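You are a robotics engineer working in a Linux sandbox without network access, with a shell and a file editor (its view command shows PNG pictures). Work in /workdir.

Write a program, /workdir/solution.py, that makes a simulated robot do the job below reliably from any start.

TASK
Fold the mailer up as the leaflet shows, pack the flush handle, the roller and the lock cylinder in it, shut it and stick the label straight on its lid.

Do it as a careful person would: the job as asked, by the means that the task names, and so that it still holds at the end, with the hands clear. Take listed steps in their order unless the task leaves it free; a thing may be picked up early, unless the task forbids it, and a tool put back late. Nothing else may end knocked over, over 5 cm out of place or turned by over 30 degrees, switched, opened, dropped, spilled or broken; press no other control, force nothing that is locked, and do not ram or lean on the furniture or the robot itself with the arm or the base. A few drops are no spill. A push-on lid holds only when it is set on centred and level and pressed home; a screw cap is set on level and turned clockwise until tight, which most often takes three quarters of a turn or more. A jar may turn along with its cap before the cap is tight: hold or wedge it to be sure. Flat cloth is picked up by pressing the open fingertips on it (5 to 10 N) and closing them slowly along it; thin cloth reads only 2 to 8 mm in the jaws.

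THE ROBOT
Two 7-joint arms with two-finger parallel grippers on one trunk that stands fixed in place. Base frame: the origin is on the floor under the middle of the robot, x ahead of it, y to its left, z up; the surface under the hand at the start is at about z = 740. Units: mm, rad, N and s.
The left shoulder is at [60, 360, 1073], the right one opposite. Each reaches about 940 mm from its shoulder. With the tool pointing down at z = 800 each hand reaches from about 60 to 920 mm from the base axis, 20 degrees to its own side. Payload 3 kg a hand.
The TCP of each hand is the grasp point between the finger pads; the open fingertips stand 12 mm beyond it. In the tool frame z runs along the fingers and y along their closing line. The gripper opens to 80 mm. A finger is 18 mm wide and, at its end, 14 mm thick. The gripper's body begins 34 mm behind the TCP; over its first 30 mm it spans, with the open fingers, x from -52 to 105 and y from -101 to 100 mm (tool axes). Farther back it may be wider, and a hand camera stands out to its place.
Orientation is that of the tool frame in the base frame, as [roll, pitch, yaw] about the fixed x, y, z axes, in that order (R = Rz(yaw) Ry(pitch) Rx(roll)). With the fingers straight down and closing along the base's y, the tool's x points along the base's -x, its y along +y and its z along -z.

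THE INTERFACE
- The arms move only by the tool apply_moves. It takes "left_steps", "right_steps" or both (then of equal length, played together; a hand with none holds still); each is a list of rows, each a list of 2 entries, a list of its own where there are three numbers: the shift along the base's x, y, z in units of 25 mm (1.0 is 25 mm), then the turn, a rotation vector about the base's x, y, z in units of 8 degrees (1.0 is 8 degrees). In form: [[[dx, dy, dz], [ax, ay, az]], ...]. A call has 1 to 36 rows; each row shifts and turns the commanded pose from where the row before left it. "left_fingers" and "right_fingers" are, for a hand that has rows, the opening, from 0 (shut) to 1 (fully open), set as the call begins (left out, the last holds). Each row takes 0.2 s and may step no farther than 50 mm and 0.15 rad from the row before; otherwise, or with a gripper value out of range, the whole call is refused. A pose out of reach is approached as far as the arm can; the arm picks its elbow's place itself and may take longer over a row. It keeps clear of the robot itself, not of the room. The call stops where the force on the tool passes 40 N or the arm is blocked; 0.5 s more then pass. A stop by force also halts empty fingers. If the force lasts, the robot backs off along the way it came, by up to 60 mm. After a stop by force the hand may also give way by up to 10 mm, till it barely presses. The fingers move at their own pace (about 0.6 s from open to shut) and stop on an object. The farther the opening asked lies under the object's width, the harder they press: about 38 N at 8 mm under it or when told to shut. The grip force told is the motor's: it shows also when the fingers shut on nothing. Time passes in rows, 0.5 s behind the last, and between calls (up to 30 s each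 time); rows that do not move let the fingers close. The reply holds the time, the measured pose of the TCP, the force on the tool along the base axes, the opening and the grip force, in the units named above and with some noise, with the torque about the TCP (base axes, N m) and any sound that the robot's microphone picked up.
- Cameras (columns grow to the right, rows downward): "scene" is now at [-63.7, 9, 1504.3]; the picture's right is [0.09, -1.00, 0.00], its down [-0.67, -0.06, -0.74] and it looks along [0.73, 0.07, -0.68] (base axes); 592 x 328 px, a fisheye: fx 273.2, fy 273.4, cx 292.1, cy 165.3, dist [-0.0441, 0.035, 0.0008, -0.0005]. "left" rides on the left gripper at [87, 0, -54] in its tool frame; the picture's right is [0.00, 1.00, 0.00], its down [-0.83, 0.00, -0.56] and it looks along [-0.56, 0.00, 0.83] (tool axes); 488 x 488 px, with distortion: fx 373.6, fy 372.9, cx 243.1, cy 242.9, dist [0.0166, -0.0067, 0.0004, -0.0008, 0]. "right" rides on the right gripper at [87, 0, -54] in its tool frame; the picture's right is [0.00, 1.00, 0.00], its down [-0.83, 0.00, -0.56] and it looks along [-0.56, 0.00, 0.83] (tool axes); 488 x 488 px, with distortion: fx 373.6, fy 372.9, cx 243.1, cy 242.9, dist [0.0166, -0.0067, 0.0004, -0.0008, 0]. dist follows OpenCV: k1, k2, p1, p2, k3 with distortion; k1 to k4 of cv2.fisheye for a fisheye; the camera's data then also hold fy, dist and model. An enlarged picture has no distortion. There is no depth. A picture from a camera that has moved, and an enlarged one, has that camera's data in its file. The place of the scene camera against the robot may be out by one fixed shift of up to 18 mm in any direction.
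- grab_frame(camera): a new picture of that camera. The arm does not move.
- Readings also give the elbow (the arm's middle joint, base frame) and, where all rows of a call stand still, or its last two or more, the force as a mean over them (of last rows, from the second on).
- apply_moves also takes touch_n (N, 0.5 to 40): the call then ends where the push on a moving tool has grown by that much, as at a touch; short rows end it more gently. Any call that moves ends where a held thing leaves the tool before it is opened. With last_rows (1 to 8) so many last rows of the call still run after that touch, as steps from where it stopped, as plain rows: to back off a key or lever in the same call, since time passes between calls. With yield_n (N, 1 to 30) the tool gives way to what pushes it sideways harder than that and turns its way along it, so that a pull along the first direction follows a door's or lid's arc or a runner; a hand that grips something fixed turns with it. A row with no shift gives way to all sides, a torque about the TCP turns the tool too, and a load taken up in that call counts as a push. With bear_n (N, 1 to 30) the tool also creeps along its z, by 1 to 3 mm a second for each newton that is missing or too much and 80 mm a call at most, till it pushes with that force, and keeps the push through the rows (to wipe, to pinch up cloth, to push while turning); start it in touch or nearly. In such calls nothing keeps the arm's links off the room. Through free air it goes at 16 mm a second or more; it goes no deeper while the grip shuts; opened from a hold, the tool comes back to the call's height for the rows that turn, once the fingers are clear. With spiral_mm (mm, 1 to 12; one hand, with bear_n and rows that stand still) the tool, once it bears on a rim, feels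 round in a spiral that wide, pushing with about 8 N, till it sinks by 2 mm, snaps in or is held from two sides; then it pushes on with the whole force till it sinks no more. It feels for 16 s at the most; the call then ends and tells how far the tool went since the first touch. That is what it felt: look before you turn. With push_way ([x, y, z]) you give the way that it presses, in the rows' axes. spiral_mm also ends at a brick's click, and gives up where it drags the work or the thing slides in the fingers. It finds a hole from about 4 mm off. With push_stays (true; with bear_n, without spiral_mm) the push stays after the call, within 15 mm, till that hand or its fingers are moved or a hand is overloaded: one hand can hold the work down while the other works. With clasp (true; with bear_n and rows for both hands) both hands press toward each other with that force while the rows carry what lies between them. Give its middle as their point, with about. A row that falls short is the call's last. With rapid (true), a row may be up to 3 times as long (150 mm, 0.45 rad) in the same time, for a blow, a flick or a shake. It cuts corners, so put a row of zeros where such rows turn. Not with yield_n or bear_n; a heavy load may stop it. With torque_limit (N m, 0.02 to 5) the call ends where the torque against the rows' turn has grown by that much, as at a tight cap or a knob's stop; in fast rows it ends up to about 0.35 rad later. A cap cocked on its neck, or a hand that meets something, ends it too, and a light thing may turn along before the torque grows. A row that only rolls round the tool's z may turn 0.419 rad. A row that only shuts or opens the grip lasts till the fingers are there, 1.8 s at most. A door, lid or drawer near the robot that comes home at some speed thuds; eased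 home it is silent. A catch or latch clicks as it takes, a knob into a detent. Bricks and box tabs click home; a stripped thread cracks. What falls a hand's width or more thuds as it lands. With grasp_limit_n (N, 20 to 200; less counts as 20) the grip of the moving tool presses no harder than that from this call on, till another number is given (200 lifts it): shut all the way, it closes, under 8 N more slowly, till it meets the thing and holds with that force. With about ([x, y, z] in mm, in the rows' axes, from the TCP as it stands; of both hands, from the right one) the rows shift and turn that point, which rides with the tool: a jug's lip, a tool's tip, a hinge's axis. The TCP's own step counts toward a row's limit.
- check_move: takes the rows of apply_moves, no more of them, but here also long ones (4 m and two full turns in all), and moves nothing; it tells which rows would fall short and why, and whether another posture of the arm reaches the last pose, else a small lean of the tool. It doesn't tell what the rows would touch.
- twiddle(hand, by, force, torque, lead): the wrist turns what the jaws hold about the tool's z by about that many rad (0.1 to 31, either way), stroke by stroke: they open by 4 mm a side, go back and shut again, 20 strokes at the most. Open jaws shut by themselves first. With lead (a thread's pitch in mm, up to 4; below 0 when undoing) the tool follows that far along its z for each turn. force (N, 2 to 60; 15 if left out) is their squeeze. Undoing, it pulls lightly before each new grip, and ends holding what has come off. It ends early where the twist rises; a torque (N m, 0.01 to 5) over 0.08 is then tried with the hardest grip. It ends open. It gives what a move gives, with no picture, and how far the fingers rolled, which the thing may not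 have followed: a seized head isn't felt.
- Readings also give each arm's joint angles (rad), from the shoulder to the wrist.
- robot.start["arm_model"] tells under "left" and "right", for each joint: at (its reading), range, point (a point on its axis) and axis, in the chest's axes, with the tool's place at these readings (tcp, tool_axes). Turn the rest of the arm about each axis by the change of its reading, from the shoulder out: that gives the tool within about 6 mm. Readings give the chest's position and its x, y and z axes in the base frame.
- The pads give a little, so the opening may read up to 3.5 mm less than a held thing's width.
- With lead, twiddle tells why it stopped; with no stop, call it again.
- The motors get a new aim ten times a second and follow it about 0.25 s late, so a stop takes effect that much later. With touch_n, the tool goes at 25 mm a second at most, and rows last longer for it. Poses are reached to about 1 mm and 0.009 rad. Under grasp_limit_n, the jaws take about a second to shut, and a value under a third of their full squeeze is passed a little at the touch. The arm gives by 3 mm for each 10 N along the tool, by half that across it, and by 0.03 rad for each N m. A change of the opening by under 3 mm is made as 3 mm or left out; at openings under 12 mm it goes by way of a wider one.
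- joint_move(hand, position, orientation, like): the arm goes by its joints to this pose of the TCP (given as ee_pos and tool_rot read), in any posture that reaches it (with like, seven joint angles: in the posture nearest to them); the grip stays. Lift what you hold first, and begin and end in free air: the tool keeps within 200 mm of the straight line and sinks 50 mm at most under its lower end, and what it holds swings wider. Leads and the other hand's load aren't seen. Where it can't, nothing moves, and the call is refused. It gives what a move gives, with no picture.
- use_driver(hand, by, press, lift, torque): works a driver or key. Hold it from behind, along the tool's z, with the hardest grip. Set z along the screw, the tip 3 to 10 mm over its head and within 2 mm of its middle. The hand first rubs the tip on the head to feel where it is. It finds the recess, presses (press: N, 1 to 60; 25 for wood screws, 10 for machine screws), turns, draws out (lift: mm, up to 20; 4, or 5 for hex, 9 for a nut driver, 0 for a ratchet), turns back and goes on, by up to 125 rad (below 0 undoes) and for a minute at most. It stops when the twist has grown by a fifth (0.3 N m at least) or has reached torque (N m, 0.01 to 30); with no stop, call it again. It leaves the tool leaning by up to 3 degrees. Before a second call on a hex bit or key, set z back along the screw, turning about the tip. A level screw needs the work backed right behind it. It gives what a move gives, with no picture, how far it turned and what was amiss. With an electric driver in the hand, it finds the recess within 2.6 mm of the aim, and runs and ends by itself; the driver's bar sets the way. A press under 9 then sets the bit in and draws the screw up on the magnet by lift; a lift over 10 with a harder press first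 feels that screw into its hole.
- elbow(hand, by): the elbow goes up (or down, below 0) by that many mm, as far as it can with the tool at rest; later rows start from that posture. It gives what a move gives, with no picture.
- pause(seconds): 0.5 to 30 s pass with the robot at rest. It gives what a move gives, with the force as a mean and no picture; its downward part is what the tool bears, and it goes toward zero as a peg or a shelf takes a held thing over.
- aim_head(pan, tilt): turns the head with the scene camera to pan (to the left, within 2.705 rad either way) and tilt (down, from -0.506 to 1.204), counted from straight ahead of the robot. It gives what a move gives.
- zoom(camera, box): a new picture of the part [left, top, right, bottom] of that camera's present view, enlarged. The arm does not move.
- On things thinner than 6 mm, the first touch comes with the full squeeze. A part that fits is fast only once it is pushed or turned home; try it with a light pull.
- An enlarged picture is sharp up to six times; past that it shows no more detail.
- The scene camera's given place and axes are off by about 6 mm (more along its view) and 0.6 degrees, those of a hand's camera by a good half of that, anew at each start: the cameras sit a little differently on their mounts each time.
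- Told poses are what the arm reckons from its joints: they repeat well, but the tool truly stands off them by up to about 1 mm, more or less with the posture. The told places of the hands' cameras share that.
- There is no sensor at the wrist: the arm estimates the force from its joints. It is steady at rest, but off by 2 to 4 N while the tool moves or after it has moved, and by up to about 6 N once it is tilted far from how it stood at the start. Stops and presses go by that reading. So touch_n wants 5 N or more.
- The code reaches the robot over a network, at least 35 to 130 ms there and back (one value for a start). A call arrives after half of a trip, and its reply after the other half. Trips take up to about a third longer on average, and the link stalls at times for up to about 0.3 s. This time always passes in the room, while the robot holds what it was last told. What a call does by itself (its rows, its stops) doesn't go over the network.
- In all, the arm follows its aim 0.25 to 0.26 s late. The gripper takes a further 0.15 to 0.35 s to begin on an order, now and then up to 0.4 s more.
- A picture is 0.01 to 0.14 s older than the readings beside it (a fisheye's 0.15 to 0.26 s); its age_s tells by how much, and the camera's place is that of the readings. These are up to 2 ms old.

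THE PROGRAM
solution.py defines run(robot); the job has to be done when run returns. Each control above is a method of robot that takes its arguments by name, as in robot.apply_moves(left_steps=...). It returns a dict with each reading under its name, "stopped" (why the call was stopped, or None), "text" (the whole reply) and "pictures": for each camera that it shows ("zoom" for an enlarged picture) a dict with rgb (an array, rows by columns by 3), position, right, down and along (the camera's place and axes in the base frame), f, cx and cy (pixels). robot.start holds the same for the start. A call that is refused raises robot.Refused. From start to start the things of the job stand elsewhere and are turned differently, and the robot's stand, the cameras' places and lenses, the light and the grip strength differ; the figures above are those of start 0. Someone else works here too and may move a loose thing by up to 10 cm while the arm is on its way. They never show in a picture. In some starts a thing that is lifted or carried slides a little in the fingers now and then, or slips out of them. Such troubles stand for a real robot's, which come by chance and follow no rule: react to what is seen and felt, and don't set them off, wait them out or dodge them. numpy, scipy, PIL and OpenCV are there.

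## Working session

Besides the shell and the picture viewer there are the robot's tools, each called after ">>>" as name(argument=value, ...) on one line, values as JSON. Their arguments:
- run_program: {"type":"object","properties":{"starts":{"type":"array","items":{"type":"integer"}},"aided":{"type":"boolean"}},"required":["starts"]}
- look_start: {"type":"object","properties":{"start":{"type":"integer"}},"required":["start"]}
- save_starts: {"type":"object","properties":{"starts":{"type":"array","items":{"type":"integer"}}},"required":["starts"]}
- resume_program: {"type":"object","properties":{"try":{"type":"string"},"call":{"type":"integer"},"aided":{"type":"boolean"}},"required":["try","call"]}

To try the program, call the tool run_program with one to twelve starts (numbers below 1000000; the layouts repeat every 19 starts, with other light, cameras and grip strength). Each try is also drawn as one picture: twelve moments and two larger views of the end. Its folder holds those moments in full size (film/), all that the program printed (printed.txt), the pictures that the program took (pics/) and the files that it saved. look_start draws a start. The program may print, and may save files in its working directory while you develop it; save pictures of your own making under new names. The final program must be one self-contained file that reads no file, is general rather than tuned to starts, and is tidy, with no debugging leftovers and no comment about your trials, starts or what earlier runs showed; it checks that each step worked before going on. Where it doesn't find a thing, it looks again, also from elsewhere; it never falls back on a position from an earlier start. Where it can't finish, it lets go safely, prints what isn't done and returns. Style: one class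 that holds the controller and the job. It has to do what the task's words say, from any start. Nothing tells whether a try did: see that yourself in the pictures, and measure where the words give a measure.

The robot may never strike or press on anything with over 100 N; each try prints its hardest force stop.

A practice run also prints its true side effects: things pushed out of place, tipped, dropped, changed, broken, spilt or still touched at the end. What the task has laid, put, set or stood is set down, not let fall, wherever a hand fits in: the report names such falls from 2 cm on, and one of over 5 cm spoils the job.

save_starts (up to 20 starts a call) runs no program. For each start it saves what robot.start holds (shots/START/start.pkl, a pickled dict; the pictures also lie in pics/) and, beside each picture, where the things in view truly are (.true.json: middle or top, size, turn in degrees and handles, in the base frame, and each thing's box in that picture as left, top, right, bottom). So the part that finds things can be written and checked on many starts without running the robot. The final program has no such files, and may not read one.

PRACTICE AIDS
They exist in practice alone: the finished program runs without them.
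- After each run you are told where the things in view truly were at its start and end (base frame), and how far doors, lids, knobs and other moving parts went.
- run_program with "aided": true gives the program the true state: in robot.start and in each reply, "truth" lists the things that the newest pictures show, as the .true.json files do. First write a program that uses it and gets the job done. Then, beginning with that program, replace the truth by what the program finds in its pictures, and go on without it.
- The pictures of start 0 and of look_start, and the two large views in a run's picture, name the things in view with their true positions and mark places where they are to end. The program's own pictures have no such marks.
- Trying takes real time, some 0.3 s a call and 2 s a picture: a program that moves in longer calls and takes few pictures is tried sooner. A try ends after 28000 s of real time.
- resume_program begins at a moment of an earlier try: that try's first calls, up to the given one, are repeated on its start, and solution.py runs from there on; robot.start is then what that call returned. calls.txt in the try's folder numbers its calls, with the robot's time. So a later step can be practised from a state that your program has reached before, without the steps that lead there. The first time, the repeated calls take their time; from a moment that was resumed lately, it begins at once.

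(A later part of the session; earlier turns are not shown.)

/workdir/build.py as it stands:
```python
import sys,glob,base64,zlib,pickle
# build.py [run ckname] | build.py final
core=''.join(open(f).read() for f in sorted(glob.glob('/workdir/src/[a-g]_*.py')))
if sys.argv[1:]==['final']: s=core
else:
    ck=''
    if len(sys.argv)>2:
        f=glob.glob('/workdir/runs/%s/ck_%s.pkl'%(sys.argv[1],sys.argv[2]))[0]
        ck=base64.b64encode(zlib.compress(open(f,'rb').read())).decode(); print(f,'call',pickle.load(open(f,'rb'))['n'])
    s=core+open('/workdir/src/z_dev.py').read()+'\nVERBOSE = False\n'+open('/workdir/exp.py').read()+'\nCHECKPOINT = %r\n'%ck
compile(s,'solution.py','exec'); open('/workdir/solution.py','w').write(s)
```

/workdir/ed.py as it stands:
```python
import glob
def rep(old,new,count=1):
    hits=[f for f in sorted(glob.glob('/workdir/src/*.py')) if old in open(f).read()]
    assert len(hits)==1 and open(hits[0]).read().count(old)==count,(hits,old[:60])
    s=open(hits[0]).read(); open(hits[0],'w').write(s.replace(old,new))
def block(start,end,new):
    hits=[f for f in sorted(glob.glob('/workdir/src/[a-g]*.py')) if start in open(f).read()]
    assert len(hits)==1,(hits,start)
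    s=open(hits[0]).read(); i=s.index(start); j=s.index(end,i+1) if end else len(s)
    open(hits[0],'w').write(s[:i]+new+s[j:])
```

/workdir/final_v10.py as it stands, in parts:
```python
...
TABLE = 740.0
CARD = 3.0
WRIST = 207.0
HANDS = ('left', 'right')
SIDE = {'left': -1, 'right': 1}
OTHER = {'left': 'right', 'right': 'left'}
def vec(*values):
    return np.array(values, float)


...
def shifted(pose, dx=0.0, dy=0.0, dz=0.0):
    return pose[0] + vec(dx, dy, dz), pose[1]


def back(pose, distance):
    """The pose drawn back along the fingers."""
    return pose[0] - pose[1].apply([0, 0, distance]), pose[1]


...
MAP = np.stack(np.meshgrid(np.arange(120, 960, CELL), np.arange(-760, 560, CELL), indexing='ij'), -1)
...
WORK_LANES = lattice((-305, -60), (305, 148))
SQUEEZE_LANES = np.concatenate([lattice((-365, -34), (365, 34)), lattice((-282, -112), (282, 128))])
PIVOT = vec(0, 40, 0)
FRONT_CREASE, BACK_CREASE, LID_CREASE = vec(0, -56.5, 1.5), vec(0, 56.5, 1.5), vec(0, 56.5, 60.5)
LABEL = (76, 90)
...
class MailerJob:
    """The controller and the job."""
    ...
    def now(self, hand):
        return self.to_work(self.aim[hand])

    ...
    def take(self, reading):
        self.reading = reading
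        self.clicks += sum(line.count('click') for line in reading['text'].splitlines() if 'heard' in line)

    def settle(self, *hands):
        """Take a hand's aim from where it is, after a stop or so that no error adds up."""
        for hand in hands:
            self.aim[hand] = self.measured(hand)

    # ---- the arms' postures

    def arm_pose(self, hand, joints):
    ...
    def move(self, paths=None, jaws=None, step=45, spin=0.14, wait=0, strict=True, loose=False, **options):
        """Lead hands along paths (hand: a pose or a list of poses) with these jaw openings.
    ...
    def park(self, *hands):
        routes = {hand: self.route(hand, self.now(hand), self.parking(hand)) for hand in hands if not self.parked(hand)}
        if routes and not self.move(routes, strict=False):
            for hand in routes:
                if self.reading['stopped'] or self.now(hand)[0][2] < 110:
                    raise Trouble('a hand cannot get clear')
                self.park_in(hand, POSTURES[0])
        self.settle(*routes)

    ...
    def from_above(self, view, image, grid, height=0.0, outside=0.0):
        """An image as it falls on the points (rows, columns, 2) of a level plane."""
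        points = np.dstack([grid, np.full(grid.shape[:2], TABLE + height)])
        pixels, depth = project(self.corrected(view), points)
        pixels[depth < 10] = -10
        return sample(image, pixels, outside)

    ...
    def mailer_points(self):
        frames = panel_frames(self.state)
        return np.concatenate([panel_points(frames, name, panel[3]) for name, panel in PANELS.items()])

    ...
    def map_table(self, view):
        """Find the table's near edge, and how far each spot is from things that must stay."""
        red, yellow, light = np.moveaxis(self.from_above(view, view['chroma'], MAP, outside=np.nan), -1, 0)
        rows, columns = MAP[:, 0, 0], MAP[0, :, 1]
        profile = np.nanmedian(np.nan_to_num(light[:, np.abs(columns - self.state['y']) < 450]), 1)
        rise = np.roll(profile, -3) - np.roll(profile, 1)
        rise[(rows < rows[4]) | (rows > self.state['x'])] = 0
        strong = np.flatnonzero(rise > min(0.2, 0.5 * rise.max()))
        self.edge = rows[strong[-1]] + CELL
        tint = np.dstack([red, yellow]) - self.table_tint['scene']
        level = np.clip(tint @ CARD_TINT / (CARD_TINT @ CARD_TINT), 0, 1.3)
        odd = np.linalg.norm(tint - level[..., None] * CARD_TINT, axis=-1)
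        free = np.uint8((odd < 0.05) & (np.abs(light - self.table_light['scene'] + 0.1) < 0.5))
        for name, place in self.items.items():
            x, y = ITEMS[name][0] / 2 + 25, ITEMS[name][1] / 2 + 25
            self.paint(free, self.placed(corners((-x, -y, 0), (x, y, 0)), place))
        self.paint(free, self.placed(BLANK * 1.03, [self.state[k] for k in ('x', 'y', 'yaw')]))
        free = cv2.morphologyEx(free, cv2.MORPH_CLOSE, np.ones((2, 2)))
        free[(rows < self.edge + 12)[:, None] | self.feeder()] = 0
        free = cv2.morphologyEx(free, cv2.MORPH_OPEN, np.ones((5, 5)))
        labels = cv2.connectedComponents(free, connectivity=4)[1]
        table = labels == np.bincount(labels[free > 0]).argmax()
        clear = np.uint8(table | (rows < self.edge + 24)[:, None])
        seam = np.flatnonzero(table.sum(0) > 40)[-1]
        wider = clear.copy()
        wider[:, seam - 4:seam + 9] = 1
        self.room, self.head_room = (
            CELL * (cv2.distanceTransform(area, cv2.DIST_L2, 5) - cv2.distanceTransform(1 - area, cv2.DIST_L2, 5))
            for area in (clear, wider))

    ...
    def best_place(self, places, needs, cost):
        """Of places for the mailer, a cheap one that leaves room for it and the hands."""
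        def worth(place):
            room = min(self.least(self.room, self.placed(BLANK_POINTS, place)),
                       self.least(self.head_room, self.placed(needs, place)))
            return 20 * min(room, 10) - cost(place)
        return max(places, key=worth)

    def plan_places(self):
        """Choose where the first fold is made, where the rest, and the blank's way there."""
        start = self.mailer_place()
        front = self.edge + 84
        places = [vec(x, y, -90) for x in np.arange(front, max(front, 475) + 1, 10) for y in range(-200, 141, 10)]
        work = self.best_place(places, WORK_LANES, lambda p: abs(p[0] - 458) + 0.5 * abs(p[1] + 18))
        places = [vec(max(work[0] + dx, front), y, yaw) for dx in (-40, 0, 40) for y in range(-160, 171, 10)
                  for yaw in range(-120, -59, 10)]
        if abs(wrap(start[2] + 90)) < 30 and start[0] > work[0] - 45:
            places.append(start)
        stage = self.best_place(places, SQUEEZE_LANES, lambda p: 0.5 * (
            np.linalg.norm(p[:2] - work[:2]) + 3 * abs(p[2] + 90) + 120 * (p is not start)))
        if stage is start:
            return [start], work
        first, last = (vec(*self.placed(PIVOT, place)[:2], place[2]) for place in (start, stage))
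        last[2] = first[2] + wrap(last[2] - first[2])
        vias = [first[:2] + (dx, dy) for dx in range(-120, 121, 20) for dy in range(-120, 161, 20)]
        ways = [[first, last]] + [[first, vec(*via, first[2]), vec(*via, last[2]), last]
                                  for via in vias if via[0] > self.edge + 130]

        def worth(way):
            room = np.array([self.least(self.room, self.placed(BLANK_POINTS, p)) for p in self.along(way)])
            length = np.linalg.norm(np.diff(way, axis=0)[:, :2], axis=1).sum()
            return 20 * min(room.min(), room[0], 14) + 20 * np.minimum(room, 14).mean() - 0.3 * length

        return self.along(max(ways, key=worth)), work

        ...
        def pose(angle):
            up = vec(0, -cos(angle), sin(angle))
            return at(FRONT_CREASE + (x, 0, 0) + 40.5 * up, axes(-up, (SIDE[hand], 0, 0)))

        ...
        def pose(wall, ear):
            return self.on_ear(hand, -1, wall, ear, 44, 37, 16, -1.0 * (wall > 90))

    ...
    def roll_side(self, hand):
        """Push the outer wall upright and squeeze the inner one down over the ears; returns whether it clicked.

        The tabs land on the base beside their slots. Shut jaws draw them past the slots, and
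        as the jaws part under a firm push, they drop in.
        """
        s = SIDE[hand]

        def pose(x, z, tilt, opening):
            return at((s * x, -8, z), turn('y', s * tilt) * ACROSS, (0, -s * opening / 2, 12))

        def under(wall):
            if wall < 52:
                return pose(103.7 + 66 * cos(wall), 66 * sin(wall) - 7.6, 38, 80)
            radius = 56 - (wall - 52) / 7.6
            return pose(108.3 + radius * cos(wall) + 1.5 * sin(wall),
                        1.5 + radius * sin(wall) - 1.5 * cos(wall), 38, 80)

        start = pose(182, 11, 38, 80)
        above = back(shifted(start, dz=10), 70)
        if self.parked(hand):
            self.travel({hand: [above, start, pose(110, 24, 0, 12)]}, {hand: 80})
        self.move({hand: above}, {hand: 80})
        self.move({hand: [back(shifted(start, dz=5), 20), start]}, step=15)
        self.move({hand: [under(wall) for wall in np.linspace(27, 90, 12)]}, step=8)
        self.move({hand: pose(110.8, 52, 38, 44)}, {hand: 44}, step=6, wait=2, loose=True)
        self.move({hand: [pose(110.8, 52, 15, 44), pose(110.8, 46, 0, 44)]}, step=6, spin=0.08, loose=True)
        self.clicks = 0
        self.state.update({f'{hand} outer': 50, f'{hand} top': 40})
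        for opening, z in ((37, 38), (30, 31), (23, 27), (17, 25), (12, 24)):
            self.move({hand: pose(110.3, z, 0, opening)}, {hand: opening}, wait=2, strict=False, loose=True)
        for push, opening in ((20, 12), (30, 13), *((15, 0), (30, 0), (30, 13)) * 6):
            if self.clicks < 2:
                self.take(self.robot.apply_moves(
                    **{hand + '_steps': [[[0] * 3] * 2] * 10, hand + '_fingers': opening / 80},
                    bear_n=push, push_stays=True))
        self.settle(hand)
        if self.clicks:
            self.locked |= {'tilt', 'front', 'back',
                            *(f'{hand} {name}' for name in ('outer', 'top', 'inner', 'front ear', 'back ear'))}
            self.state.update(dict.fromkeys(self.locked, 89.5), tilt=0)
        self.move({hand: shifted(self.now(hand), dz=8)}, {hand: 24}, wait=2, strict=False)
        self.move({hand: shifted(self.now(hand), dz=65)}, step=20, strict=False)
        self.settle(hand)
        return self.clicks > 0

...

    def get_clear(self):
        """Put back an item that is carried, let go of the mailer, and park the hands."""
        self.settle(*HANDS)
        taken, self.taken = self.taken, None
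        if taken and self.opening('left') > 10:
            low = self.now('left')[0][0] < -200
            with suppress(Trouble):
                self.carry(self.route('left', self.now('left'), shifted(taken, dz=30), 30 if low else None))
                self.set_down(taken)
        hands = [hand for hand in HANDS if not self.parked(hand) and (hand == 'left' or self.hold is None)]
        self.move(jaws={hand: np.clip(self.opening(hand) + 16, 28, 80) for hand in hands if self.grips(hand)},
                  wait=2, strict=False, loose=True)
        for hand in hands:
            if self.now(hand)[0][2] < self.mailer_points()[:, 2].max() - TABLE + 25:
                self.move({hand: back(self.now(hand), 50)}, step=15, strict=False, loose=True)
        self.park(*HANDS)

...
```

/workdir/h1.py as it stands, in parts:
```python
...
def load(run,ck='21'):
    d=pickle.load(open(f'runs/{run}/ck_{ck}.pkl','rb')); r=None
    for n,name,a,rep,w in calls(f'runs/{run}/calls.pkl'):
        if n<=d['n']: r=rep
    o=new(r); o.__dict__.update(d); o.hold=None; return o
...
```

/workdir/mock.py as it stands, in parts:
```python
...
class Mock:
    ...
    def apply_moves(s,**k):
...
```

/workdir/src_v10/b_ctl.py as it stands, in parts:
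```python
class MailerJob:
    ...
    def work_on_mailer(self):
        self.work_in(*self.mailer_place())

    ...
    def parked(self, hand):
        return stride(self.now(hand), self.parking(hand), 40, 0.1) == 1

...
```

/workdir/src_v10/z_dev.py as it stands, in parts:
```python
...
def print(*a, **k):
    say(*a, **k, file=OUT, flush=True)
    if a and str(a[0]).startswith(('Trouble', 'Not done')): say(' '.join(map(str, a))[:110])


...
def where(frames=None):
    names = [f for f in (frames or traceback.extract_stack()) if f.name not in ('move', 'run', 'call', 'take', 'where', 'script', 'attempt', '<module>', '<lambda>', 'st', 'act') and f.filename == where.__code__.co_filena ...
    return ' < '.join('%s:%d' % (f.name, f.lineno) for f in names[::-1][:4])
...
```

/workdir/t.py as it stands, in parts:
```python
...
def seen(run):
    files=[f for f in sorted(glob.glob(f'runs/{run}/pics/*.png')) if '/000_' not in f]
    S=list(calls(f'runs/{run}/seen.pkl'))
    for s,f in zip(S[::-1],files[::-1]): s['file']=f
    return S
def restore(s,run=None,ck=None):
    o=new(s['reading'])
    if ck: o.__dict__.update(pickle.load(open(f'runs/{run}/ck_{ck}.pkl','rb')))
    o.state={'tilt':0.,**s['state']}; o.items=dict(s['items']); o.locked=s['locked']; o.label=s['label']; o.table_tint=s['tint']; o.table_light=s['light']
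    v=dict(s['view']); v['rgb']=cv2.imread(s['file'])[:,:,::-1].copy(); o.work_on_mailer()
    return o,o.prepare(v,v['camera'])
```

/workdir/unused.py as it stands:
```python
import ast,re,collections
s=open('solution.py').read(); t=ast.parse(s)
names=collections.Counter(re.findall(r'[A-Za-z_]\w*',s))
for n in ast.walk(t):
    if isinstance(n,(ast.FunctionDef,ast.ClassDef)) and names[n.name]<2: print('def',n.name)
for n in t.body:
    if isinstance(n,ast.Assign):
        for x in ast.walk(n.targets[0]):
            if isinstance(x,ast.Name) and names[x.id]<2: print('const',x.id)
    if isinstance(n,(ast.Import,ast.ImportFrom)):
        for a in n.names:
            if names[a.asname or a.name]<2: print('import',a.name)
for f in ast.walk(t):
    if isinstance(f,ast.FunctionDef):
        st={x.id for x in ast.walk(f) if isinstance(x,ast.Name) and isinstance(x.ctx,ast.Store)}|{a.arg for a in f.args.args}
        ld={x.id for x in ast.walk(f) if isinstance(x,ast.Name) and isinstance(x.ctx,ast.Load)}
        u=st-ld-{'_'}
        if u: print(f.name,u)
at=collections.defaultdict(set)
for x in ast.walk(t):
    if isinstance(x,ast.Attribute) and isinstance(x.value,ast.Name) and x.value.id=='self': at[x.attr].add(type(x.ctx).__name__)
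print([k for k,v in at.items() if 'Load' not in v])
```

>>> resume_program(try="117_start7614", call=234)

```text
start 7614: the program ran to its end; ended at 479 s after 10 calls; force stops 0; side effects: none; picture: runs/119_start7614/film.png
truly, at the start (base frame, mm): mailer middle [374.0, -122.0, 741.0], turned -94.0 degrees; flush handle middle [553.0, 147.0, 748.0], turned -97.0 degrees; mailer inside top [378.0, -122.0, 743.0], turned -94.0 degrees; roller middle [328.0, 180.0, 748.0], turned 45.0 degrees; lock cylinder middle [436.0, 212.0, 747.0], turned -56.0 degrees; label middle [406.0, -482.0, 815.0], turned -69.0 degrees; mailer left lid wing middle [554.0, -17.0, 741.0], turned to 0.0 degrees (shut 90.0, open 0.0); mailer left inner wall middle [390.0, 81.0, 741.0], turned to 0.0 degrees (shut 90.0, open 0.0); mailer left back ear middle [469.0, 1.0, 741.0], turned to 0.0 degrees (shut 90.0, open 0.0); mailer left wall top middle [388.0, 49.0, 741.0], turned to 0.0 degrees (shut 90.0, open 0.0); leaflet middle [785.0, -140.0, 873.0], turned -97.0 degrees; mailer right lid wing middle [536.0, -253.0, 741.0], turned to 0.0 degrees (shut 90.0, open 0.0); mailer left outer wall middle [385.0, 16.0, 741.0], turned to 0.0 degrees (shut 90.0, open 0.0); mailer tuck flap middle [625.0, -141.0, 741.0], turned to -0.0 degrees (shut 90.0, open 0.0); mailer right back ear middle [449.0, -258.0, 741.0], turned to 0.0 degrees (shut 90.0, open 0.0); mailer lid middle [544.0, -135.0, 741.0], turned to -0.0 degrees (shut 90.0, open 0.0)
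truly, at the end (base frame, mm): mailer middle [341.0, -23.0, 743.0], turned -86.0 degrees; flush handle middle [587.0, 188.0, 748.0], turned -60.0 degrees; label middle [406.0, -482.0, 815.0], turned -69.0 degrees; mailer right inner wall middle [355.0, -202.0, 771.0], turned to 74.4 degrees (shut 90.0, open 0.0); mailer right wall top middle [354.0, -194.0, 742.0], turned to 5.8 degrees (shut 90.0, open 0.0); mailer right outer wall middle [351.0, -161.0, 742.0], turned to 0.0 degrees (shut 90.0, open 0.0); mailer right front ear middle [289.0, -158.0, 770.0], turned to 0.1 degrees (shut 90.0, open 0.0); mailer front wall middle [279.0, -28.0, 772.0], turned to 78.3 degrees (shut 90.0, open 0.0); mailer right back ear middle [433.0, -123.0, 767.0], turned to 86.9 degrees (shut 90.0, open 0.0); mailer right lid wing middle [521.0, -129.0, 742.0], turned to 0.6 degrees (shut 90.0, open 0.0); mailer back wall middle [427.0, -17.0, 742.0], turned to 0.1 degrees (shut 90.0, open 0.0); mailer left lid wing middle [503.0, 108.0, 743.0], turned to 0.6 degrees (shut 90.0, open 0.0); mailer lid middle [511.0, -11.0, 742.0], turned to 0.1 degrees (shut 90.0, open 0.0); label feeder middle [441.0, -468.0, 777.0], turned -69.0 degrees; mailer tuck flap middle [591.0, -5.0, 742.0], turned to -0.0 degrees (shut 90.0, open 0.0); folded blue work t-shirt middle [458.0, 480.0, 769.0], turned -89.0 degrees
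truly, parts that move: mailer left lid wing turns from 90 (shut) to 0 (open) degrees: 0 at the start, 0 to 0.6 on the way, 0.6 at the end; mailer left inner wall turns from 90 (shut) to 0 (open) degrees: 0 at the start, 0 to 154.3 on the way, 84.8 at the end; mailer left back ear turns from 90 (shut) to 0 (open) degrees: 0 at the start, 0 to 144.2 on the way, 85.5 at the end; mailer left wall top turns from 90 (shut) to 0 (open) degrees: 0 at the start, 0 to 19.7 on the way, 5.9 at the end; mailer right lid wing turns from 90 (shut) to 0 (open) degrees: 0 at the start, 0 to 0.6 on the way, 0.6 at the end; mailer left outer wall turns from 90 (shut) to 0 (open) degrees: 0 at the start, -0.5 to 1 on the way, 0.5 at the end; mailer tuck flap turns from 90 (shut) to 0 (open) degrees: -0 at the start, -0 to -0 on the way, -0 at the end; mailer right back ear turns from 90 (shut) to 0 (open) degrees: 0 at the start, 0 to 146.7 on the way, 86.9 at the end
ee_pos: [250.4, 89.2, 794.0]
left_tool_rot: [3.124, 0.024, -3.039]
left_force: [0.1, -0.2, -0.4]
left_mean force: [0.25, -0.34, -0.41]
left_torque: [-0.02, 0.11, -0.06]
left_opening: 28.3
left_finger_force: 0.1
left_joint angles: [0.258, 0.576, 0.922, 2.491, 2.068, -0.55, -0.939]
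left_elbow: [250.1, 241.9, 1311.0]
right_ee_pos: [332.6, -193.7, 780.8]
right_tool_rot: [2.93, -0.003, -3.135]
right_force: [1.4, 0.6, 0.4]
right_mean force: [1.16, 0.92, 0.47]
right_torque: [-0.28, 0.19, 0.04]
right_opening: 27.8
right_finger_force: 0.0
right_joint angles: [0.538, 0.209, 0.173, 2.794, 1.515, 0.127, -0.808]
right_elbow: [178.0, -273.0, 1365.1]
left joints allow a turn about the tool's z of: [0.0, 0.0]
right joints allow a turn about the tool's z of: [2.793, -2.793]
chest position: [-0.2, -0.0, 1073.0]
chest axes: [[1.0, 0.0, 0.0], [0.0, 1.0, 0.0], [0.0, 0.0, 1.0]]
head pan, tilt: [-0.099, 0.948]
left [ 0.3  0.6  0.9  2.5  2.1 -0.6 -0.9] [[-2.9 -1.7 -2.9  0.1 -2.9 -0.6 -3.6]
 [ 2.9  1.7  2.9  3.   2.9  3.1  2.1]]
left back50 row 1, 2, 3, 4 (row 1: the arm would meet the other arm; short by 11.0 mm and 0.017 rad; another posture of the arm reaches the last pose)
left up60 row 1, 2, 3, 4 (row 1: the arm would meet the other arm; short by 13.0 mm and 0.017 rad; another posture of the arm reaches the last pose)
left up+y row 1, 2, 3, 4, 5 (row 1: the arm would meet the other arm; short by 12.0 mm and 0.017 rad; another posture of the arm reaches the last pose)
left up+out row 1 (row 1: the arm would meet the other arm; short by 14.0 mm and 0.017 rad; another posture of the arm reaches the last pose)
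left out None
right [ 0.5  0.2  0.2  2.8  1.5  0.1 -0.8] [[-2.9 -1.7 -2.9  0.1 -2.9 -0.6 -3.6]
 [ 2.9  1.7  2.9  3.   2.9  3.1  2.1]]
right back50 row 1, 2, 3, 4 (row 1: the arm would meet the other arm; short by 11.0 mm and 0.0 rad; another posture of the arm reaches the last pose)
right up60 row 1, 2, 3, 4 (row 1: the arm would meet the other arm; short by 14.0 mm and 0.0 rad; another posture of the arm reaches the last pose)
right up+y None
right up+out None
right out None
```

```bash
cd /workdir && grep -h "edge .* work" runs/110_*/log.txt runs/115_*/log.txt | sed 's/start.*stage/stage/' | tr -s ' ' | tr '\n' ';'; echo
python3 - <<'E'
from ed import *
rep("""        tint = np.dstack([red, yellow]) - self.table_tint['scene']
""","""        tint = np.dstack([red, yellow]) - self.table_tint['scene']
        clipped = self.from_above(view, view['rgb'], MAP)[..., 0] > 245
        tint[clipped & (tint[..., 0] < 0), 0] = 0  # a lack of red tells nothing where the red is clipped
""")
rep("""        work = self.best_place(places, WORK_LANES, lambda p: abs(p[0] - 458) + 0.5 * abs(p[1] + 18))
""","""        work = self.best_place(places, WORK_LANES, lambda p: (
            abs(p[0] - 458) + 0.5 * abs(p[1] + 18) + 30 * max(NEAREST_WORK - p[0], 0)))
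""")
rep("""PIVOT = vec(0, 40, 0)
""","""NEAREST_WORK = 375.0  # with the mailer any nearer to the trunk, the arms get in each other's way
PIVOT = vec(0, 40, 0)
""")
rep("""        start = pose(182, 11, 38, 80)
""","""        def bear(push, opening):
            self.take(self.robot.apply_moves(
                **{hand + '_steps': [[[0] * 3] * 2] * 10, hand + '_fingers': opening / 80},
                bear_n=push, push_stays=True))

        start = pose(182, 11, 38, 80)
""")
rep("""            if self.clicks < 2:
                self.take(self.robot.apply_moves(
                    **{hand + '_steps': [[[0] * 3] * 2] * 10, hand + '_fingers': opening / 80},
                    bear_n=push, push_stays=True))
        self.settle(hand)
""","""            if self.clicks < 2:
                bear(push, opening)
        if self.clicks:
            bear(30, 13)
        self.settle(hand)
""")
rep("""        The tabs land on the base beside their slots. Shut jaws draw them past the slots, and
        as the jaws part under a firm push, they drop in.
""","""        The tabs land on the base beside their slots. Shut jaws draw them past the slots, and
        as the jaws part under a firm push, they drop in. A last push sets them fully home.
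""")
rep("""        for hand in hands:
            if self.now(hand)[0][2] < self.mailer_points()[:, 2].max() - TABLE + 25:
                self.move({hand: back(self.now(hand), 50)}, step=15, strict=False, loose=True)
        self.park(*HANDS)
""","""        for hand in hands:
            if self.now(hand)[0][2] < max(self.mailer_points()[:, 2].max() - TABLE + 25, FREE_AIR):
                self.draw_back(hand)
        self.park(*HANDS)
""")
rep("""    def get_clear(self):
""","""    def draw_back(self, hand):
        \"\"\"Draw a hand back along its fingers, and aside too if the arm can't go straight.\"\"\"
        goal = back(self.now(hand), 50)
        for out, ahead in ((0, 0), (40, 0), (0, 40)):
            if self.move({hand: shifted(goal, SIDE[hand] * out, ahead)}, step=15, strict=False, loose=True):
                return

    def get_clear(self):
""")
rep("""self.now(hand)[0][2] < 110:""","""self.now(hand)[0][2] < FREE_AIR:""")
rep("""WRIST = 207.0
""","""WRIST = 207.0
FREE_AIR = 110.0  # the least height of a hand from which an arm may go by its joints
""")
E
cat > m3.py <<'E'
from t import *
import importlib.util
sp=importlib.util.spec_from_file_location('old','final_v10.py'); old=importlib.util.module_from_spec(sp); sp.loader.exec_module(old)
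ims=[]
for run in ['118_start7614','110_start3801','110_start3806','110_start3813','115_start5700','115_start5705','115_start5717','115_start5716']+[r.split('/')[1] for r in glob.glob('runs/*_start3876')]:
    S=seen(run); s=[x for x in S if x['where'].startswith('picture') and 'find_things' in x['where'] and x['view']['camera']=='scene' and x['file'].endswith('scene.png')][0]
    o,v=restore(s)
    if run.startswith('118'): o.items=pickle.load(open('runs/118_start7614/map.pkl','rb'))[4]
    else: o.items=dict([x for x in S if len(x['items'])==3][0]['items'])
    old.MailerJob.map_table(o,v); r0=o.room.copy(); w0=old.MailerJob.plan_places(o)
    o.map_table(v); w1=o.plan_places()
    print(run,'changed cells',((r0>0)!=(o.room>0)).sum(),w0[0][-1],w0[1],'->',w1[0][-1],w1[1])
    top=o.from_above(v,v['rgb'],MAP)[:,:,::-1]; im=np.where((o.room>0)[...,None],top,top//3); im[(r0>0)!=(o.room>0),0]=255; im[(r0>0)!=(o.room>0),2]=80
    ims.append(im[::-1,::-1])
cv2.imwrite('v.png',np.vstack([np.hstack(ims[i:i+3]) for i in (0,3,6)]))
E
python3 m3.py
```

```text
 edge 228.0 stage [392. 40. -90.] work [432. -20. -90.] 8; edge 228.0 stage [392. 40. -90.] work [432. -20. -90.] 8; edge 228.0 stage [392. 40. -90.] work [432. -20. -90.] 8; edge 228.0 stage [372. 30. -90.] work [412. 30. -90.] 9; edge 228.0 stage [372. 30. -90.] work [412. 30. -90.] 9; edge 228.0 stage [372. 30. -90.] work [412. 30. -90.] 9; edge 276.0 stage [460. -20. 290.] work [460. -20. -90.] 40; edge 276.0 stage [500. 30. 270.] work [460. -10. -90.] 22; edge 276.0 stage [500. 30. -90.] work [460. -10. -90.] 19; edge 276.0 stage [500. 30. -90.] work [460. -10. -90.] 17; edge 224.0 stage [ 458. -30. -120.] work [458. 0. -90.] 9; edge 276.0 stage [370. -50. -90.] work [410. -30. -90.] 5; edge 376.0 stage [460. 70. 270.]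 work [460. 70. -90.] 23; edge 276.0 stage [460. -60. -90.] work [460. -20. -90.] 7; edge 324.0 stage [458. -60. -90.] work [458. -20. -90.] 6; edge 224.0 stage [398. -60. -90.] work [438. -20. -90.] 6; edge 276.0 stage [440. 30. -90.] work [440. -20. -90.] 9; edge 376.0 stage [460. -10. -90.] work [460. -10. -90.] 8; edge 224.0 stage [358. -60. -90.] work [398. -20. -90.] 7; edge 224.0 stage [358. -60. -90.] work [398. -20. -90.] 7; edge 224.0 stage [358. -60. -90.] work [398. -20. -90.] 7; edge 224.0 stage [358. -60. -90.] work [398. -20. -90.] 7; edge 224.0 stage [358. -60. -90.] work [398. -20. -90.] 7; edge 224.0 stage [358. -60. -90.] work [398. -20. -90.] 7; edge 224.0 stage [358. -60. -90.] work [398. -20. -90.] 7; edge 224.0 stage [ 398. -50. -110.] work [398. -20. -90.] 10; edge 228.0 stage [422. 40. -90.] work [422. -20. -90.] 13; edge 228.0 stage [372. 30. -90.] work [412. 30. -90.] 9; edge 228.0 stage [ 402. 30. -100.] work [402. 30. -90.] 15; edge 328.0 stage [462. -60. -90.] work [462. -20. -90.] 7; edge 276.0 stage [460. -10. 290.] work [460. -10. -90.] 40; edge 228.0 stage [422. 30. -90.] work [462. 0. -90.] 8; edge 376.0 stage [460. 70. 270.] work [460. 70. -90.] 23; edge 228.0 stage [ 422. -100. -80.] work [422. -40. -90.] 6; edge 228.0 stage [382. 0. 260.] work [422. 0. -90.] 19; edge 228.0 stage [422. -30. -60.] work [422. -10. -90.] 8; edge 228.0 stage [352. -60. -90.] work [392. -20. -90.] 7; edge 228.0 stage [ 412. -10. -100.] work [412. -10. -90.] 6; edge 328.0 stage [462. -20. -90.] work [462. -20. -90.] 5;
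118_start7614 changed cells 8391 [312. -50. -90.] [332. -10. -90.] -> [ 372.  -50. -100.] [412. -20. -90.]
110_start3801 changed cells 0 [372.  30. -90.] [412.  30. -90.] -> [372.  30. -90.] [412.  30. -90.]
110_start3806 changed cells 0 [370. -50. -90.] [410. -30. -90.] -> [370. -50. -90.] [410. -30. -90.]
110_start3813 changed cells 0 [440.  30. -90.] [440. -20. -90.] -> [440.  30. -90.] [440. -20. -90.]
115_start5700 changed cells 0 [422.  40. -90.] [422. -20. -90.] -> [422.  40. -90.] [422. -20. -90.]
115_start5705 changed cells 0 [422.  30. -90.] [462.   0. -90.] -> [422.  30. -90.] [462.   0. -90.]
115_start5717 changed cells 0 [ 412.  -10. -100.] [412. -10. -90.] -> [ 412.  -10. -100.] [412. -10. -90.]
115_start5716 changed cells 0 [352. -60. -90.] [392. -20. -90.] -> [352. -60. -90.] [392. -20. -90.]Traceback (most recent call last):
  File "/workdir/m3.py", line 6, in <module>
    S=seen(run); s=[x for x in S if x['where'].startswith('picture') and 'find_things' in x['where'] and x['view']['camera']=='scene' and x['file'].endswith('scene.png')][0]
                   ~~~~~~~~~~~~~~~~~~~~~~~~~~~~~~~~~~~~~~~~~~~~~~~~~~~~~~~~~~~~~~~~~~~~~~~~~~~~~~~~~~~~~~~~~~~~~~~~~~~~~~~~~~~~~~~~~~~~~~~~~~~~~~~~~~~~~~~~~~~~~~~~~~~~~~~^^^
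IndexError: list index out of range
```

View /workdir/v.png

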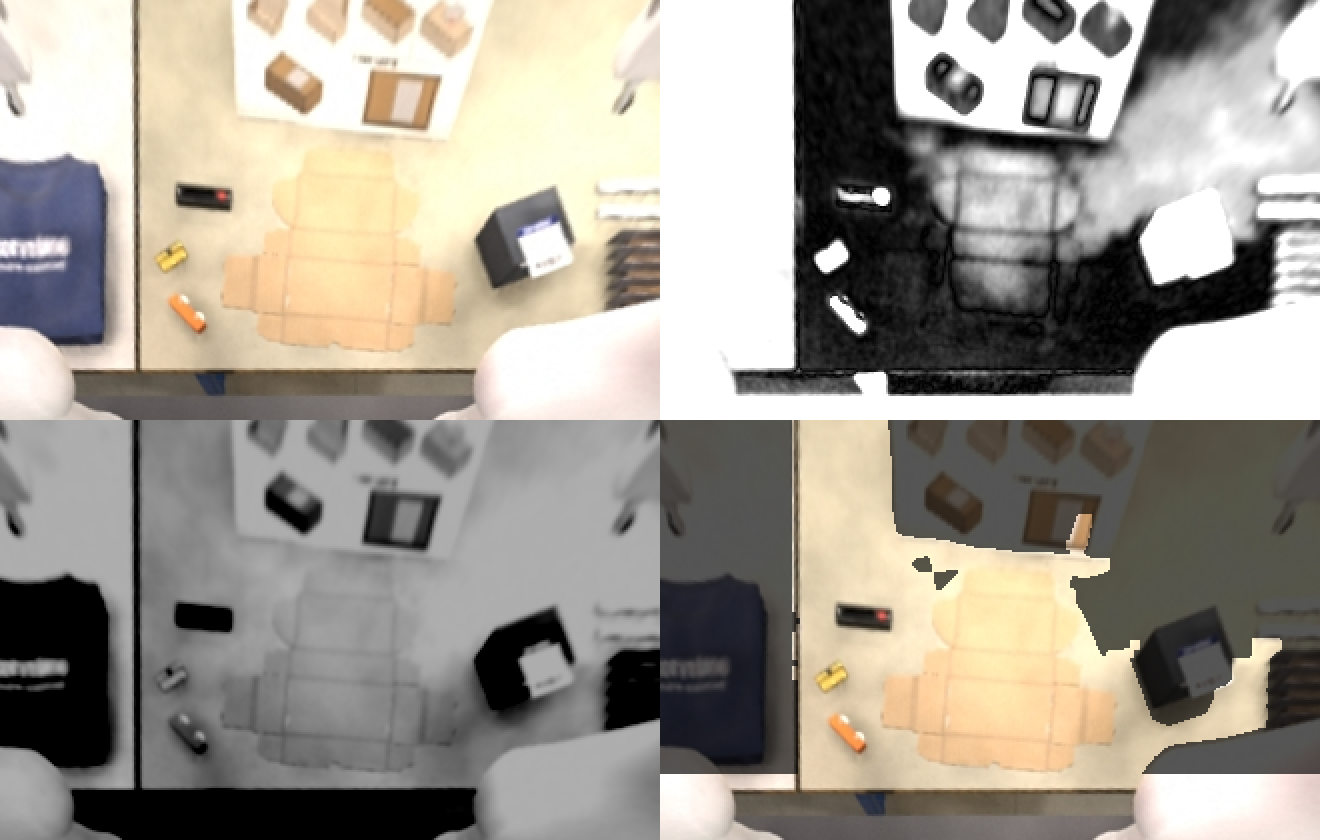

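```bash
cd /workdir && cat > exp.py <<'E'
def script(j):
    j.state.update(x=335., y=-23., yaw=-88., front=78.); j.work_on_mailer()
    for k in range(3):
        try: j.get_clear(); say('clear after', k + 1, j.parked('left'), j.parked('right')); break
        except Trouble as e: say('trouble', e)
E
python3 build.py
```

```text
(no output)
```

>>> resume_program(try="117_start7614", call=234)

```text
start 7614: the program ran to its end; ended at 491 s after 7 calls; force stops 0; side effects: none; picture: runs/120_start7614/film.png
truly, at the start (base frame, mm): mailer middle [374.0, -122.0, 741.0], turned -94.0 degrees; flush handle middle [553.0, 147.0, 748.0], turned -97.0 degrees; mailer inside top [378.0, -122.0, 743.0], turned -94.0 degrees; roller middle [328.0, 180.0, 748.0], turned 45.0 degrees; lock cylinder middle [436.0, 212.0, 747.0], turned -56.0 degrees; label middle [406.0, -482.0, 815.0], turned -69.0 degrees; mailer left lid wing middle [554.0, -17.0, 741.0], turned to 0.0 degrees (shut 90.0, open 0.0); mailer left inner wall middle [390.0, 81.0, 741.0], turned to 0.0 degrees (shut 90.0, open 0.0); mailer left back ear middle [469.0, 1.0, 741.0], turned to 0.0 degrees (shut 90.0, open 0.0); mailer left wall top middle [388.0, 49.0, 741.0], turned to 0.0 degrees (shut 90.0, open 0.0); leaflet middle [785.0, -140.0, 873.0], turned -97.0 degrees; mailer right lid wing middle [536.0, -253.0, 741.0], turned to 0.0 degrees (shut 90.0, open 0.0); mailer left outer wall middle [385.0, 16.0, 741.0], turned to 0.0 degrees (shut 90.0, open 0.0); mailer tuck flap middle [625.0, -141.0, 741.0], turned to -0.0 degrees (shut 90.0, open 0.0); mailer right back ear middle [449.0, -258.0, 741.0], turned to 0.0 degrees (shut 90.0, open 0.0); mailer lid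 middle [544.0, -135.0, 741.0], turned to -0.0 degrees (shut 90.0, open 0.0)
truly, at the end (base frame, mm): mailer middle [342.0, -18.0, 743.0], turned -87.0 degrees; flush handle middle [587.0, 188.0, 748.0], turned -60.0 degrees; mailer inside top [346.0, -18.0, 744.0], turned -87.0 degrees; roller middle [745.0, 197.0, 748.0], turned -58.0 degrees; lock cylinder middle [664.0, 198.0, 747.0], turned -60.0 degrees; label middle [406.0, -482.0, 815.0], turned -69.0 degrees; label feeder middle [441.0, -468.0, 777.0], turned -69.0 degrees; folded blue work t-shirt middle [458.0, 480.0, 769.0], turned -89.0 degrees; folded blue work t-shirt middle [453.0, 482.0, 749.0], turned -91.0 degrees; mailer right inner wall middle [352.0, -197.0, 771.0], turned to 74.5 degrees (shut 90.0, open 0.0); mailer left inner wall middle [333.0, 155.0, 774.0], turned to 84.8 degrees (shut 90.0, open 0.0); mailer right wall top middle [351.0, -189.0, 742.0], turned to 5.8 degrees (shut 90.0, open 0.0); mailer left wall top middle [333.0, 152.0, 745.0], turned to 5.9 degrees (shut 90.0, open 0.0); mailer right back ear middle [433.0, -120.0, 767.0], turned to 86.9 degrees (shut 90.0, open 0.0); mailer left lid wing middle [507.0, 110.0, 743.0], turned to 0.6 degrees (shut 90.0, open 0.0); mailer right outer wall middle [350.0, -156.0, 742.0], turned to 0.0 degrees (shut 90.0, open 0.0)
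truly, parts that move: mailer left lid wing turns from 90 (shut) to 0 (open) degrees: 0 at the start, 0 to 0.6 on the way, 0.6 at the end; mailer left inner wall turns from 90 (shut) to 0 (open) degrees: 0 at the start, 0 to 84.8 on the way, 84.8 at the end; mailer left back ear turns from 90 (shut) to 0 (open) degrees: 0 at the start, 0 to 0 on the way, 0 at the end; mailer left wall top turns from 90 (shut) to 0 (open) degrees: 0 at the start, 0 to 5.9 on the way, 5.9 at the end; mailer right lid wing turns from 90 (shut) to 0 (open) degrees: 0 at the start, 0 to 0.6 on the way, 0.6 at the end; mailer left outer wall turns from 90 (shut) to 0 (open) degrees: 0 at the start, 0 to 0.5 on the way, 0.5 at the end; mailer tuck flap turns from 90 (shut) to 0 (open) degrees: -0 at the start, -0 to -0 on the way, -0 at the end; mailer right back ear turns from 90 (shut) to 0 (open) degrees: 0 at the start, 0 to 86.9 on the way, 86.9 at the end
clear after 1 True True
```

>>> save_starts(starts=[9500,9501,9502,9503,9504,9505,9506,9507,9508,9509,9510,9511,9512,9513,9514,9515,9516,9517,9518,9519])

```text
shots/9500: start.pkl, pics/000_scene.true.json, pics/000_right.true.json, pics/000_left.true.json
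shots/9501: start.pkl, pics/000_scene.true.json, pics/000_right.true.json, pics/000_left.true.json
shots/9502: start.pkl, pics/000_scene.true.json, pics/000_right.true.json, pics/000_left.true.json
shots/9503: start.pkl, pics/000_scene.true.json, pics/000_right.true.json, pics/000_left.true.json
shots/9504: start.pkl, pics/000_scene.true.json, pics/000_right.true.json, pics/000_left.true.json
shots/9505: start.pkl, pics/000_scene.true.json, pics/000_right.true.json, pics/000_left.true.json
shots/9506: start.pkl, pics/000_scene.true.json, pics/000_right.true.json, pics/000_left.true.json
shots/9507: start.pkl, pics/000_scene.true.json, pics/000_right.true.json, pics/000_left.true.json
shots/9508: start.pkl, pics/000_scene.true.json, pics/000_right.true.json, pics/000_left.true.json
shots/9509: start.pkl, pics/000_scene.true.json, pics/000_right.true.json, pics/000_left.true.json
shots/9510: start.pkl, pics/000_scene.true.json, pics/000_right.true.json, pics/000_left.true.json
shots/9511: start.pkl, pics/000_scene.true.json, pics/000_right.true.json, pics/000_left.true.json
shots/9512: start.pkl, pics/000_scene.true.json, pics/000_right.true.json, pics/000_left.true.json
shots/9513: start.pkl, pics/000_scene.true.json, pics/000_right.true.json, pics/000_left.true.json
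shots/9514: start.pkl, pics/000_scene.true.json, pics/000_right.true.json, pics/000_left.true.json
shots/9515: start.pkl, pics/000_scene.true.json, pics/000_right.true.json, pics/000_left.true.json
shots/9516: start.pkl, pics/000_scene.true.json, pics/000_right.true.json, pics/000_left.true.json
shots/9517: start.pkl, pics/000_scene.true.json, pics/000_right.true.json, pics/000_left.true.json
shots/9518: start.pkl, pics/000_scene.true.json, pics/000_right.true.json, pics/000_left.true.json
shots/9519: start.pkl, pics/000_scene.true.json, pics/000_right.true.json, pics/000_left.true.json
```

>>> save_starts(starts=[9520,9521,9522,9523,9524,9525,9526,9527,9528,9529,9530,9531,9532,9533,9534,9535,9536,9537,9538,9539])

```text
shots/9520: start.pkl, pics/000_scene.true.json, pics/000_right.true.json, pics/000_left.true.json
shots/9521: start.pkl, pics/000_scene.true.json, pics/000_right.true.json, pics/000_left.true.json
shots/9522: start.pkl, pics/000_scene.true.json, pics/000_right.true.json, pics/000_left.true.json
shots/9523: start.pkl, pics/000_scene.true.json, pics/000_right.true.json, pics/000_left.true.json
shots/9524: start.pkl, pics/000_scene.true.json, pics/000_right.true.json, pics/000_left.true.json
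shots/9525: start.pkl, pics/000_scene.true.json, pics/000_right.true.json, pics/000_left.true.json
shots/9526: start.pkl, pics/000_scene.true.json, pics/000_right.true.json, pics/000_left.true.json
shots/9527: start.pkl, pics/000_scene.true.json, pics/000_right.true.json, pics/000_left.true.json
shots/9528: start.pkl, pics/000_scene.true.json, pics/000_right.true.json, pics/000_left.true.json
shots/9529: start.pkl, pics/000_scene.true.json, pics/000_right.true.json, pics/000_left.true.json
shots/9530: start.pkl, pics/000_scene.true.json, pics/000_right.true.json, pics/000_left.true.json
shots/9531: start.pkl, pics/000_scene.true.json, pics/000_right.true.json, pics/000_left.true.json
shots/9532: start.pkl, pics/000_scene.true.json, pics/000_right.true.json, pics/000_left.true.json
shots/9533: start.pkl, pics/000_scene.true.json, pics/000_right.true.json, pics/000_left.true.json
shots/9534: start.pkl, pics/000_scene.true.json, pics/000_right.true.json, pics/000_left.true.json
shots/9535: start.pkl, pics/000_scene.true.json, pics/000_right.true.json, pics/000_left.true.json
shots/9536: start.pkl, pics/000_scene.true.json, pics/000_right.true.json, pics/000_left.true.json
shots/9537: start.pkl, pics/000_scene.true.json, pics/000_right.true.json, pics/000_left.true.json
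shots/9538: start.pkl, pics/000_scene.true.json, pics/000_right.true.json, pics/000_left.true.json
shots/9539: start.pkl, pics/000_scene.true.json, pics/000_right.true.json, pics/000_left.true.json
```

```bash
cd /workdir && python3 build.py final && awk '{ if (length($0) > 120) print FILENAME": "FNR": "length($0) }' solution.py; python3 unused.py; diff final_v10.py solution.py | head -90; python3 - <<'E'
import glob,cv2,numpy as np
def stats(d):
    o=[]
    for c in ('scene','left','right'):
        a=cv2.imread(f'{d}/pics/000_{c}.png').astype(float)
        a=a[60:260,150:450] if c=='scene' else a[:300]
        m=np.median(a.reshape(-1,3),0); o.append('%3d %.2f %+.2f'%(m[2],(a[...,2]>250).mean(),np.log(m[2]/m[0])))
    return ' | '.join(o)
print('7614',stats('runs/117_start7614'))
for d in sorted(glob.glob('shots/95??')): print(d[6:],stats(d))
E
```

```text
def __init__
darkness {'self'}
grasps {'self'}
[]
19a20
> FREE_AIR = 110.0  # the least height of a hand from which an arm may go by its joints
290a292
> NEAREST_WORK = 375.0  # with the mailer any nearer to the trunk, the arms get in each other's way
588c590
<                 if self.reading['stopped'] or self.now(hand)[0][2] < 110:
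---
>                 if self.reading['stopped'] or self.now(hand)[0][2] < FREE_AIR:
1004a1007,1008
>         clipped = self.from_above(view, view['rgb'], MAP)[..., 0] > 245
>         tint[clipped & (tint[..., 0] < 0), 0] = 0  # a lack of red tells nothing where the red is clipped
1181c1185,1186
<         work = self.best_place(places, WORK_LANES, lambda p: abs(p[0] - 458) + 0.5 * abs(p[1] + 18))
---
>         work = self.best_place(places, WORK_LANES, lambda p: (
>             abs(p[0] - 458) + 0.5 * abs(p[1] + 18) + 30 * max(NEAREST_WORK - p[0], 0)))
1652c1657
<         as the jaws part under a firm push, they drop in.
---
>         as the jaws part under a firm push, they drop in. A last push sets them fully home.
1665a1671,1675
>         def bear(push, opening):
>             self.take(self.robot.apply_moves(
>                 **{hand + '_steps': [[[0] * 3] * 2] * 10, hand + '_fingers': opening / 80},
>                 bear_n=push, push_stays=True))
> 
1681,1683c1691,1693
<                 self.take(self.robot.apply_moves(
<                     **{hand + '_steps': [[[0] * 3] * 2] * 10, hand + '_fingers': opening / 80},
<                     bear_n=push, push_stays=True))
---
>                 bear(push, opening)
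>         if self.clicks:
>             bear(30, 13)
2023a2034,2040
>     def draw_back(self, hand):
>         """Draw a hand back along its fingers, and aside too if the arm can't go straight."""
>         goal = back(self.now(hand), 50)
>         for out, ahead in ((0, 0), (40, 0), (0, 40)):
>             if self.move({hand: shifted(goal, SIDE[hand] * out, ahead)}, step=15, strict=False, loose=True):
>                 return
> 
2037,2038c2054,2055
<             if self.now(hand)[0][2] < self.mailer_points()[:, 2].max() - TABLE + 25:
<                 self.move({hand: back(self.now(hand), 50)}, step=15, strict=False, loose=True)
---
>             if self.now(hand)[0][2] < max(self.mailer_points()[:, 2].max() - TABLE + 25, FREE_AIR):
>                 self.draw_back(hand)
7614 217 0.18 +0.42 | 190 0.00 +0.18 | 208 0.07 +0.25
9500 154 0.00 +0.27 | 173 0.00 +0.18 | 152 0.00 +0.31
9501 167 0.01 +0.34 | 158 0.00 +0.37 | 148 0.00 +0.32
9502 160 0.00 +0.18 | 186 0.00 +0.24 | 179 0.01 +0.43
9503 122 0.00 +0.33 | 150 0.00 +0.14 | 127 0.00 +0.25
9504 180 0.02 +0.14 | 149 0.00 +0.24 | 155 0.00 +0.17
9505 187 0.02 +0.41 | 177 0.00 +0.32 | 217 0.02 +0.38
9506 163 0.00 +0.15 | 159 0.00 +0.20 | 159 0.00 +0.29
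9507 154 0.00 +0.21 | 160 0.00 +0.39 | 158 0.00 +0.28
9508 188 0.06 +0.22 | 175 0.01 +0.35 | 159 0.00 +0.35
9509 165 0.00 +0.22 | 167 0.00 +0.31 | 176 0.00 +0.29
9510 157 0.00 +0.29 | 157 0.00 +0.21 | 167 0.00 +0.38
9511 143 0.00 +0.23 | 167 0.00 +0.27 | 160 0.00 +0.19
9512 122 0.00 +0.15 | 139 0.00 +0.35 | 137 0.00 +0.45
9513 153 0.00 +0.03 | 150 0.00 +0.22 | 165 0.00 +0.24
9514 123 0.00 +0.42 | 136 0.00 +0.40 | 137 0.00 +0.41
9515 166 0.00 +0.21 | 171 0.00 +0.16 | 161 0.00 +0.21
9516 159 0.00 +0.28 | 184 0.00 +0.22 | 143 0.00 +0.16
9517 197 0.02 +0.25 | 204 0.01 +0.26 | 199 0.01 +0.24
9518 180 0.02 +0.25 | 236 0.28 +0.41 | 216 0.01 +0.49
9519 144 0.00 -0.08 | 165 0.00 +0.16 | 170 0.00 +0.24
9520 155 0.00 +0.31 | 161 0.00 +0.22 | 147 0.00 +0.15
9521 161 0.00 +0.15 | 185 0.00 +0.20 | 173 0.00 +0.38
9522 162 0.00 +0.40 | 162 0.00 +0.14 | 178 0.00 +0.36
9523 162 0.00 +0.23 | 170 0.00 +0.26 | 154 0.00 +0.36
9524 154 0.00 +0.41 | 179 0.00 +0.39 | 153 0.00 +0.48
9525 148 0.00 +0.36 | 164 0.00 +0.30 | 165 0.00 +0.41
9526 171 0.02 +0.19 | 184 0.02 +0.35 | 163 0.00 +0.39
9527 118 0.00 +0.22 | 143 0.00 +0.13 | 149 0.00 +0.31
9528 163 0.00 +0.22 | 162 0.00 +0.28 | 150 0.00 +0.23
9529 140 0.00 +0.22 | 160 0.00 +0.28 | 180 0.02 +0.47
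9530 152 0.00 +0.39 | 190 0.00 +0.29 | 157 0.00 +0.17
9531 178 0.01 +0.21 | 170 0.00 +0.19 | 155 0.00 +0.20
9532 149 0.00 +0.40 | 147 0.00 +0.44 | 166 0.00 +0.39
9533 172 0.00 +0.35 | 172 0.00 +0.23 | 162 0.00 +0.51
9534 158 0.00 +0.14 | 161 0.00 +0.25 | 185 0.01 +0.38
9535 157 0.00 +0.14 | 174 0.00 +0.25 | 191 0.00 +0.33
9536 140 0.00 +0.23 | 169 0.00 +0.29 | 156 0.00 +0.46
9537 158 0.00 +0.26 | 171 0.00 +0.30 | 182 0.01 +0.38
9538 168 0.00 +0.20 | 185 0.00 +0.21 | 173 0.00 +0.25
9539 162 0.00 +0.38 | 158 0.00 +0.23 | 161 0.00 +0.19
```

```bash
cd /workdir && cp solution.py final_v11.py && cp -r src src_v11; tail -3 solution.py
```

```text
def run(robot):
    MailerJob(robot).run()
```

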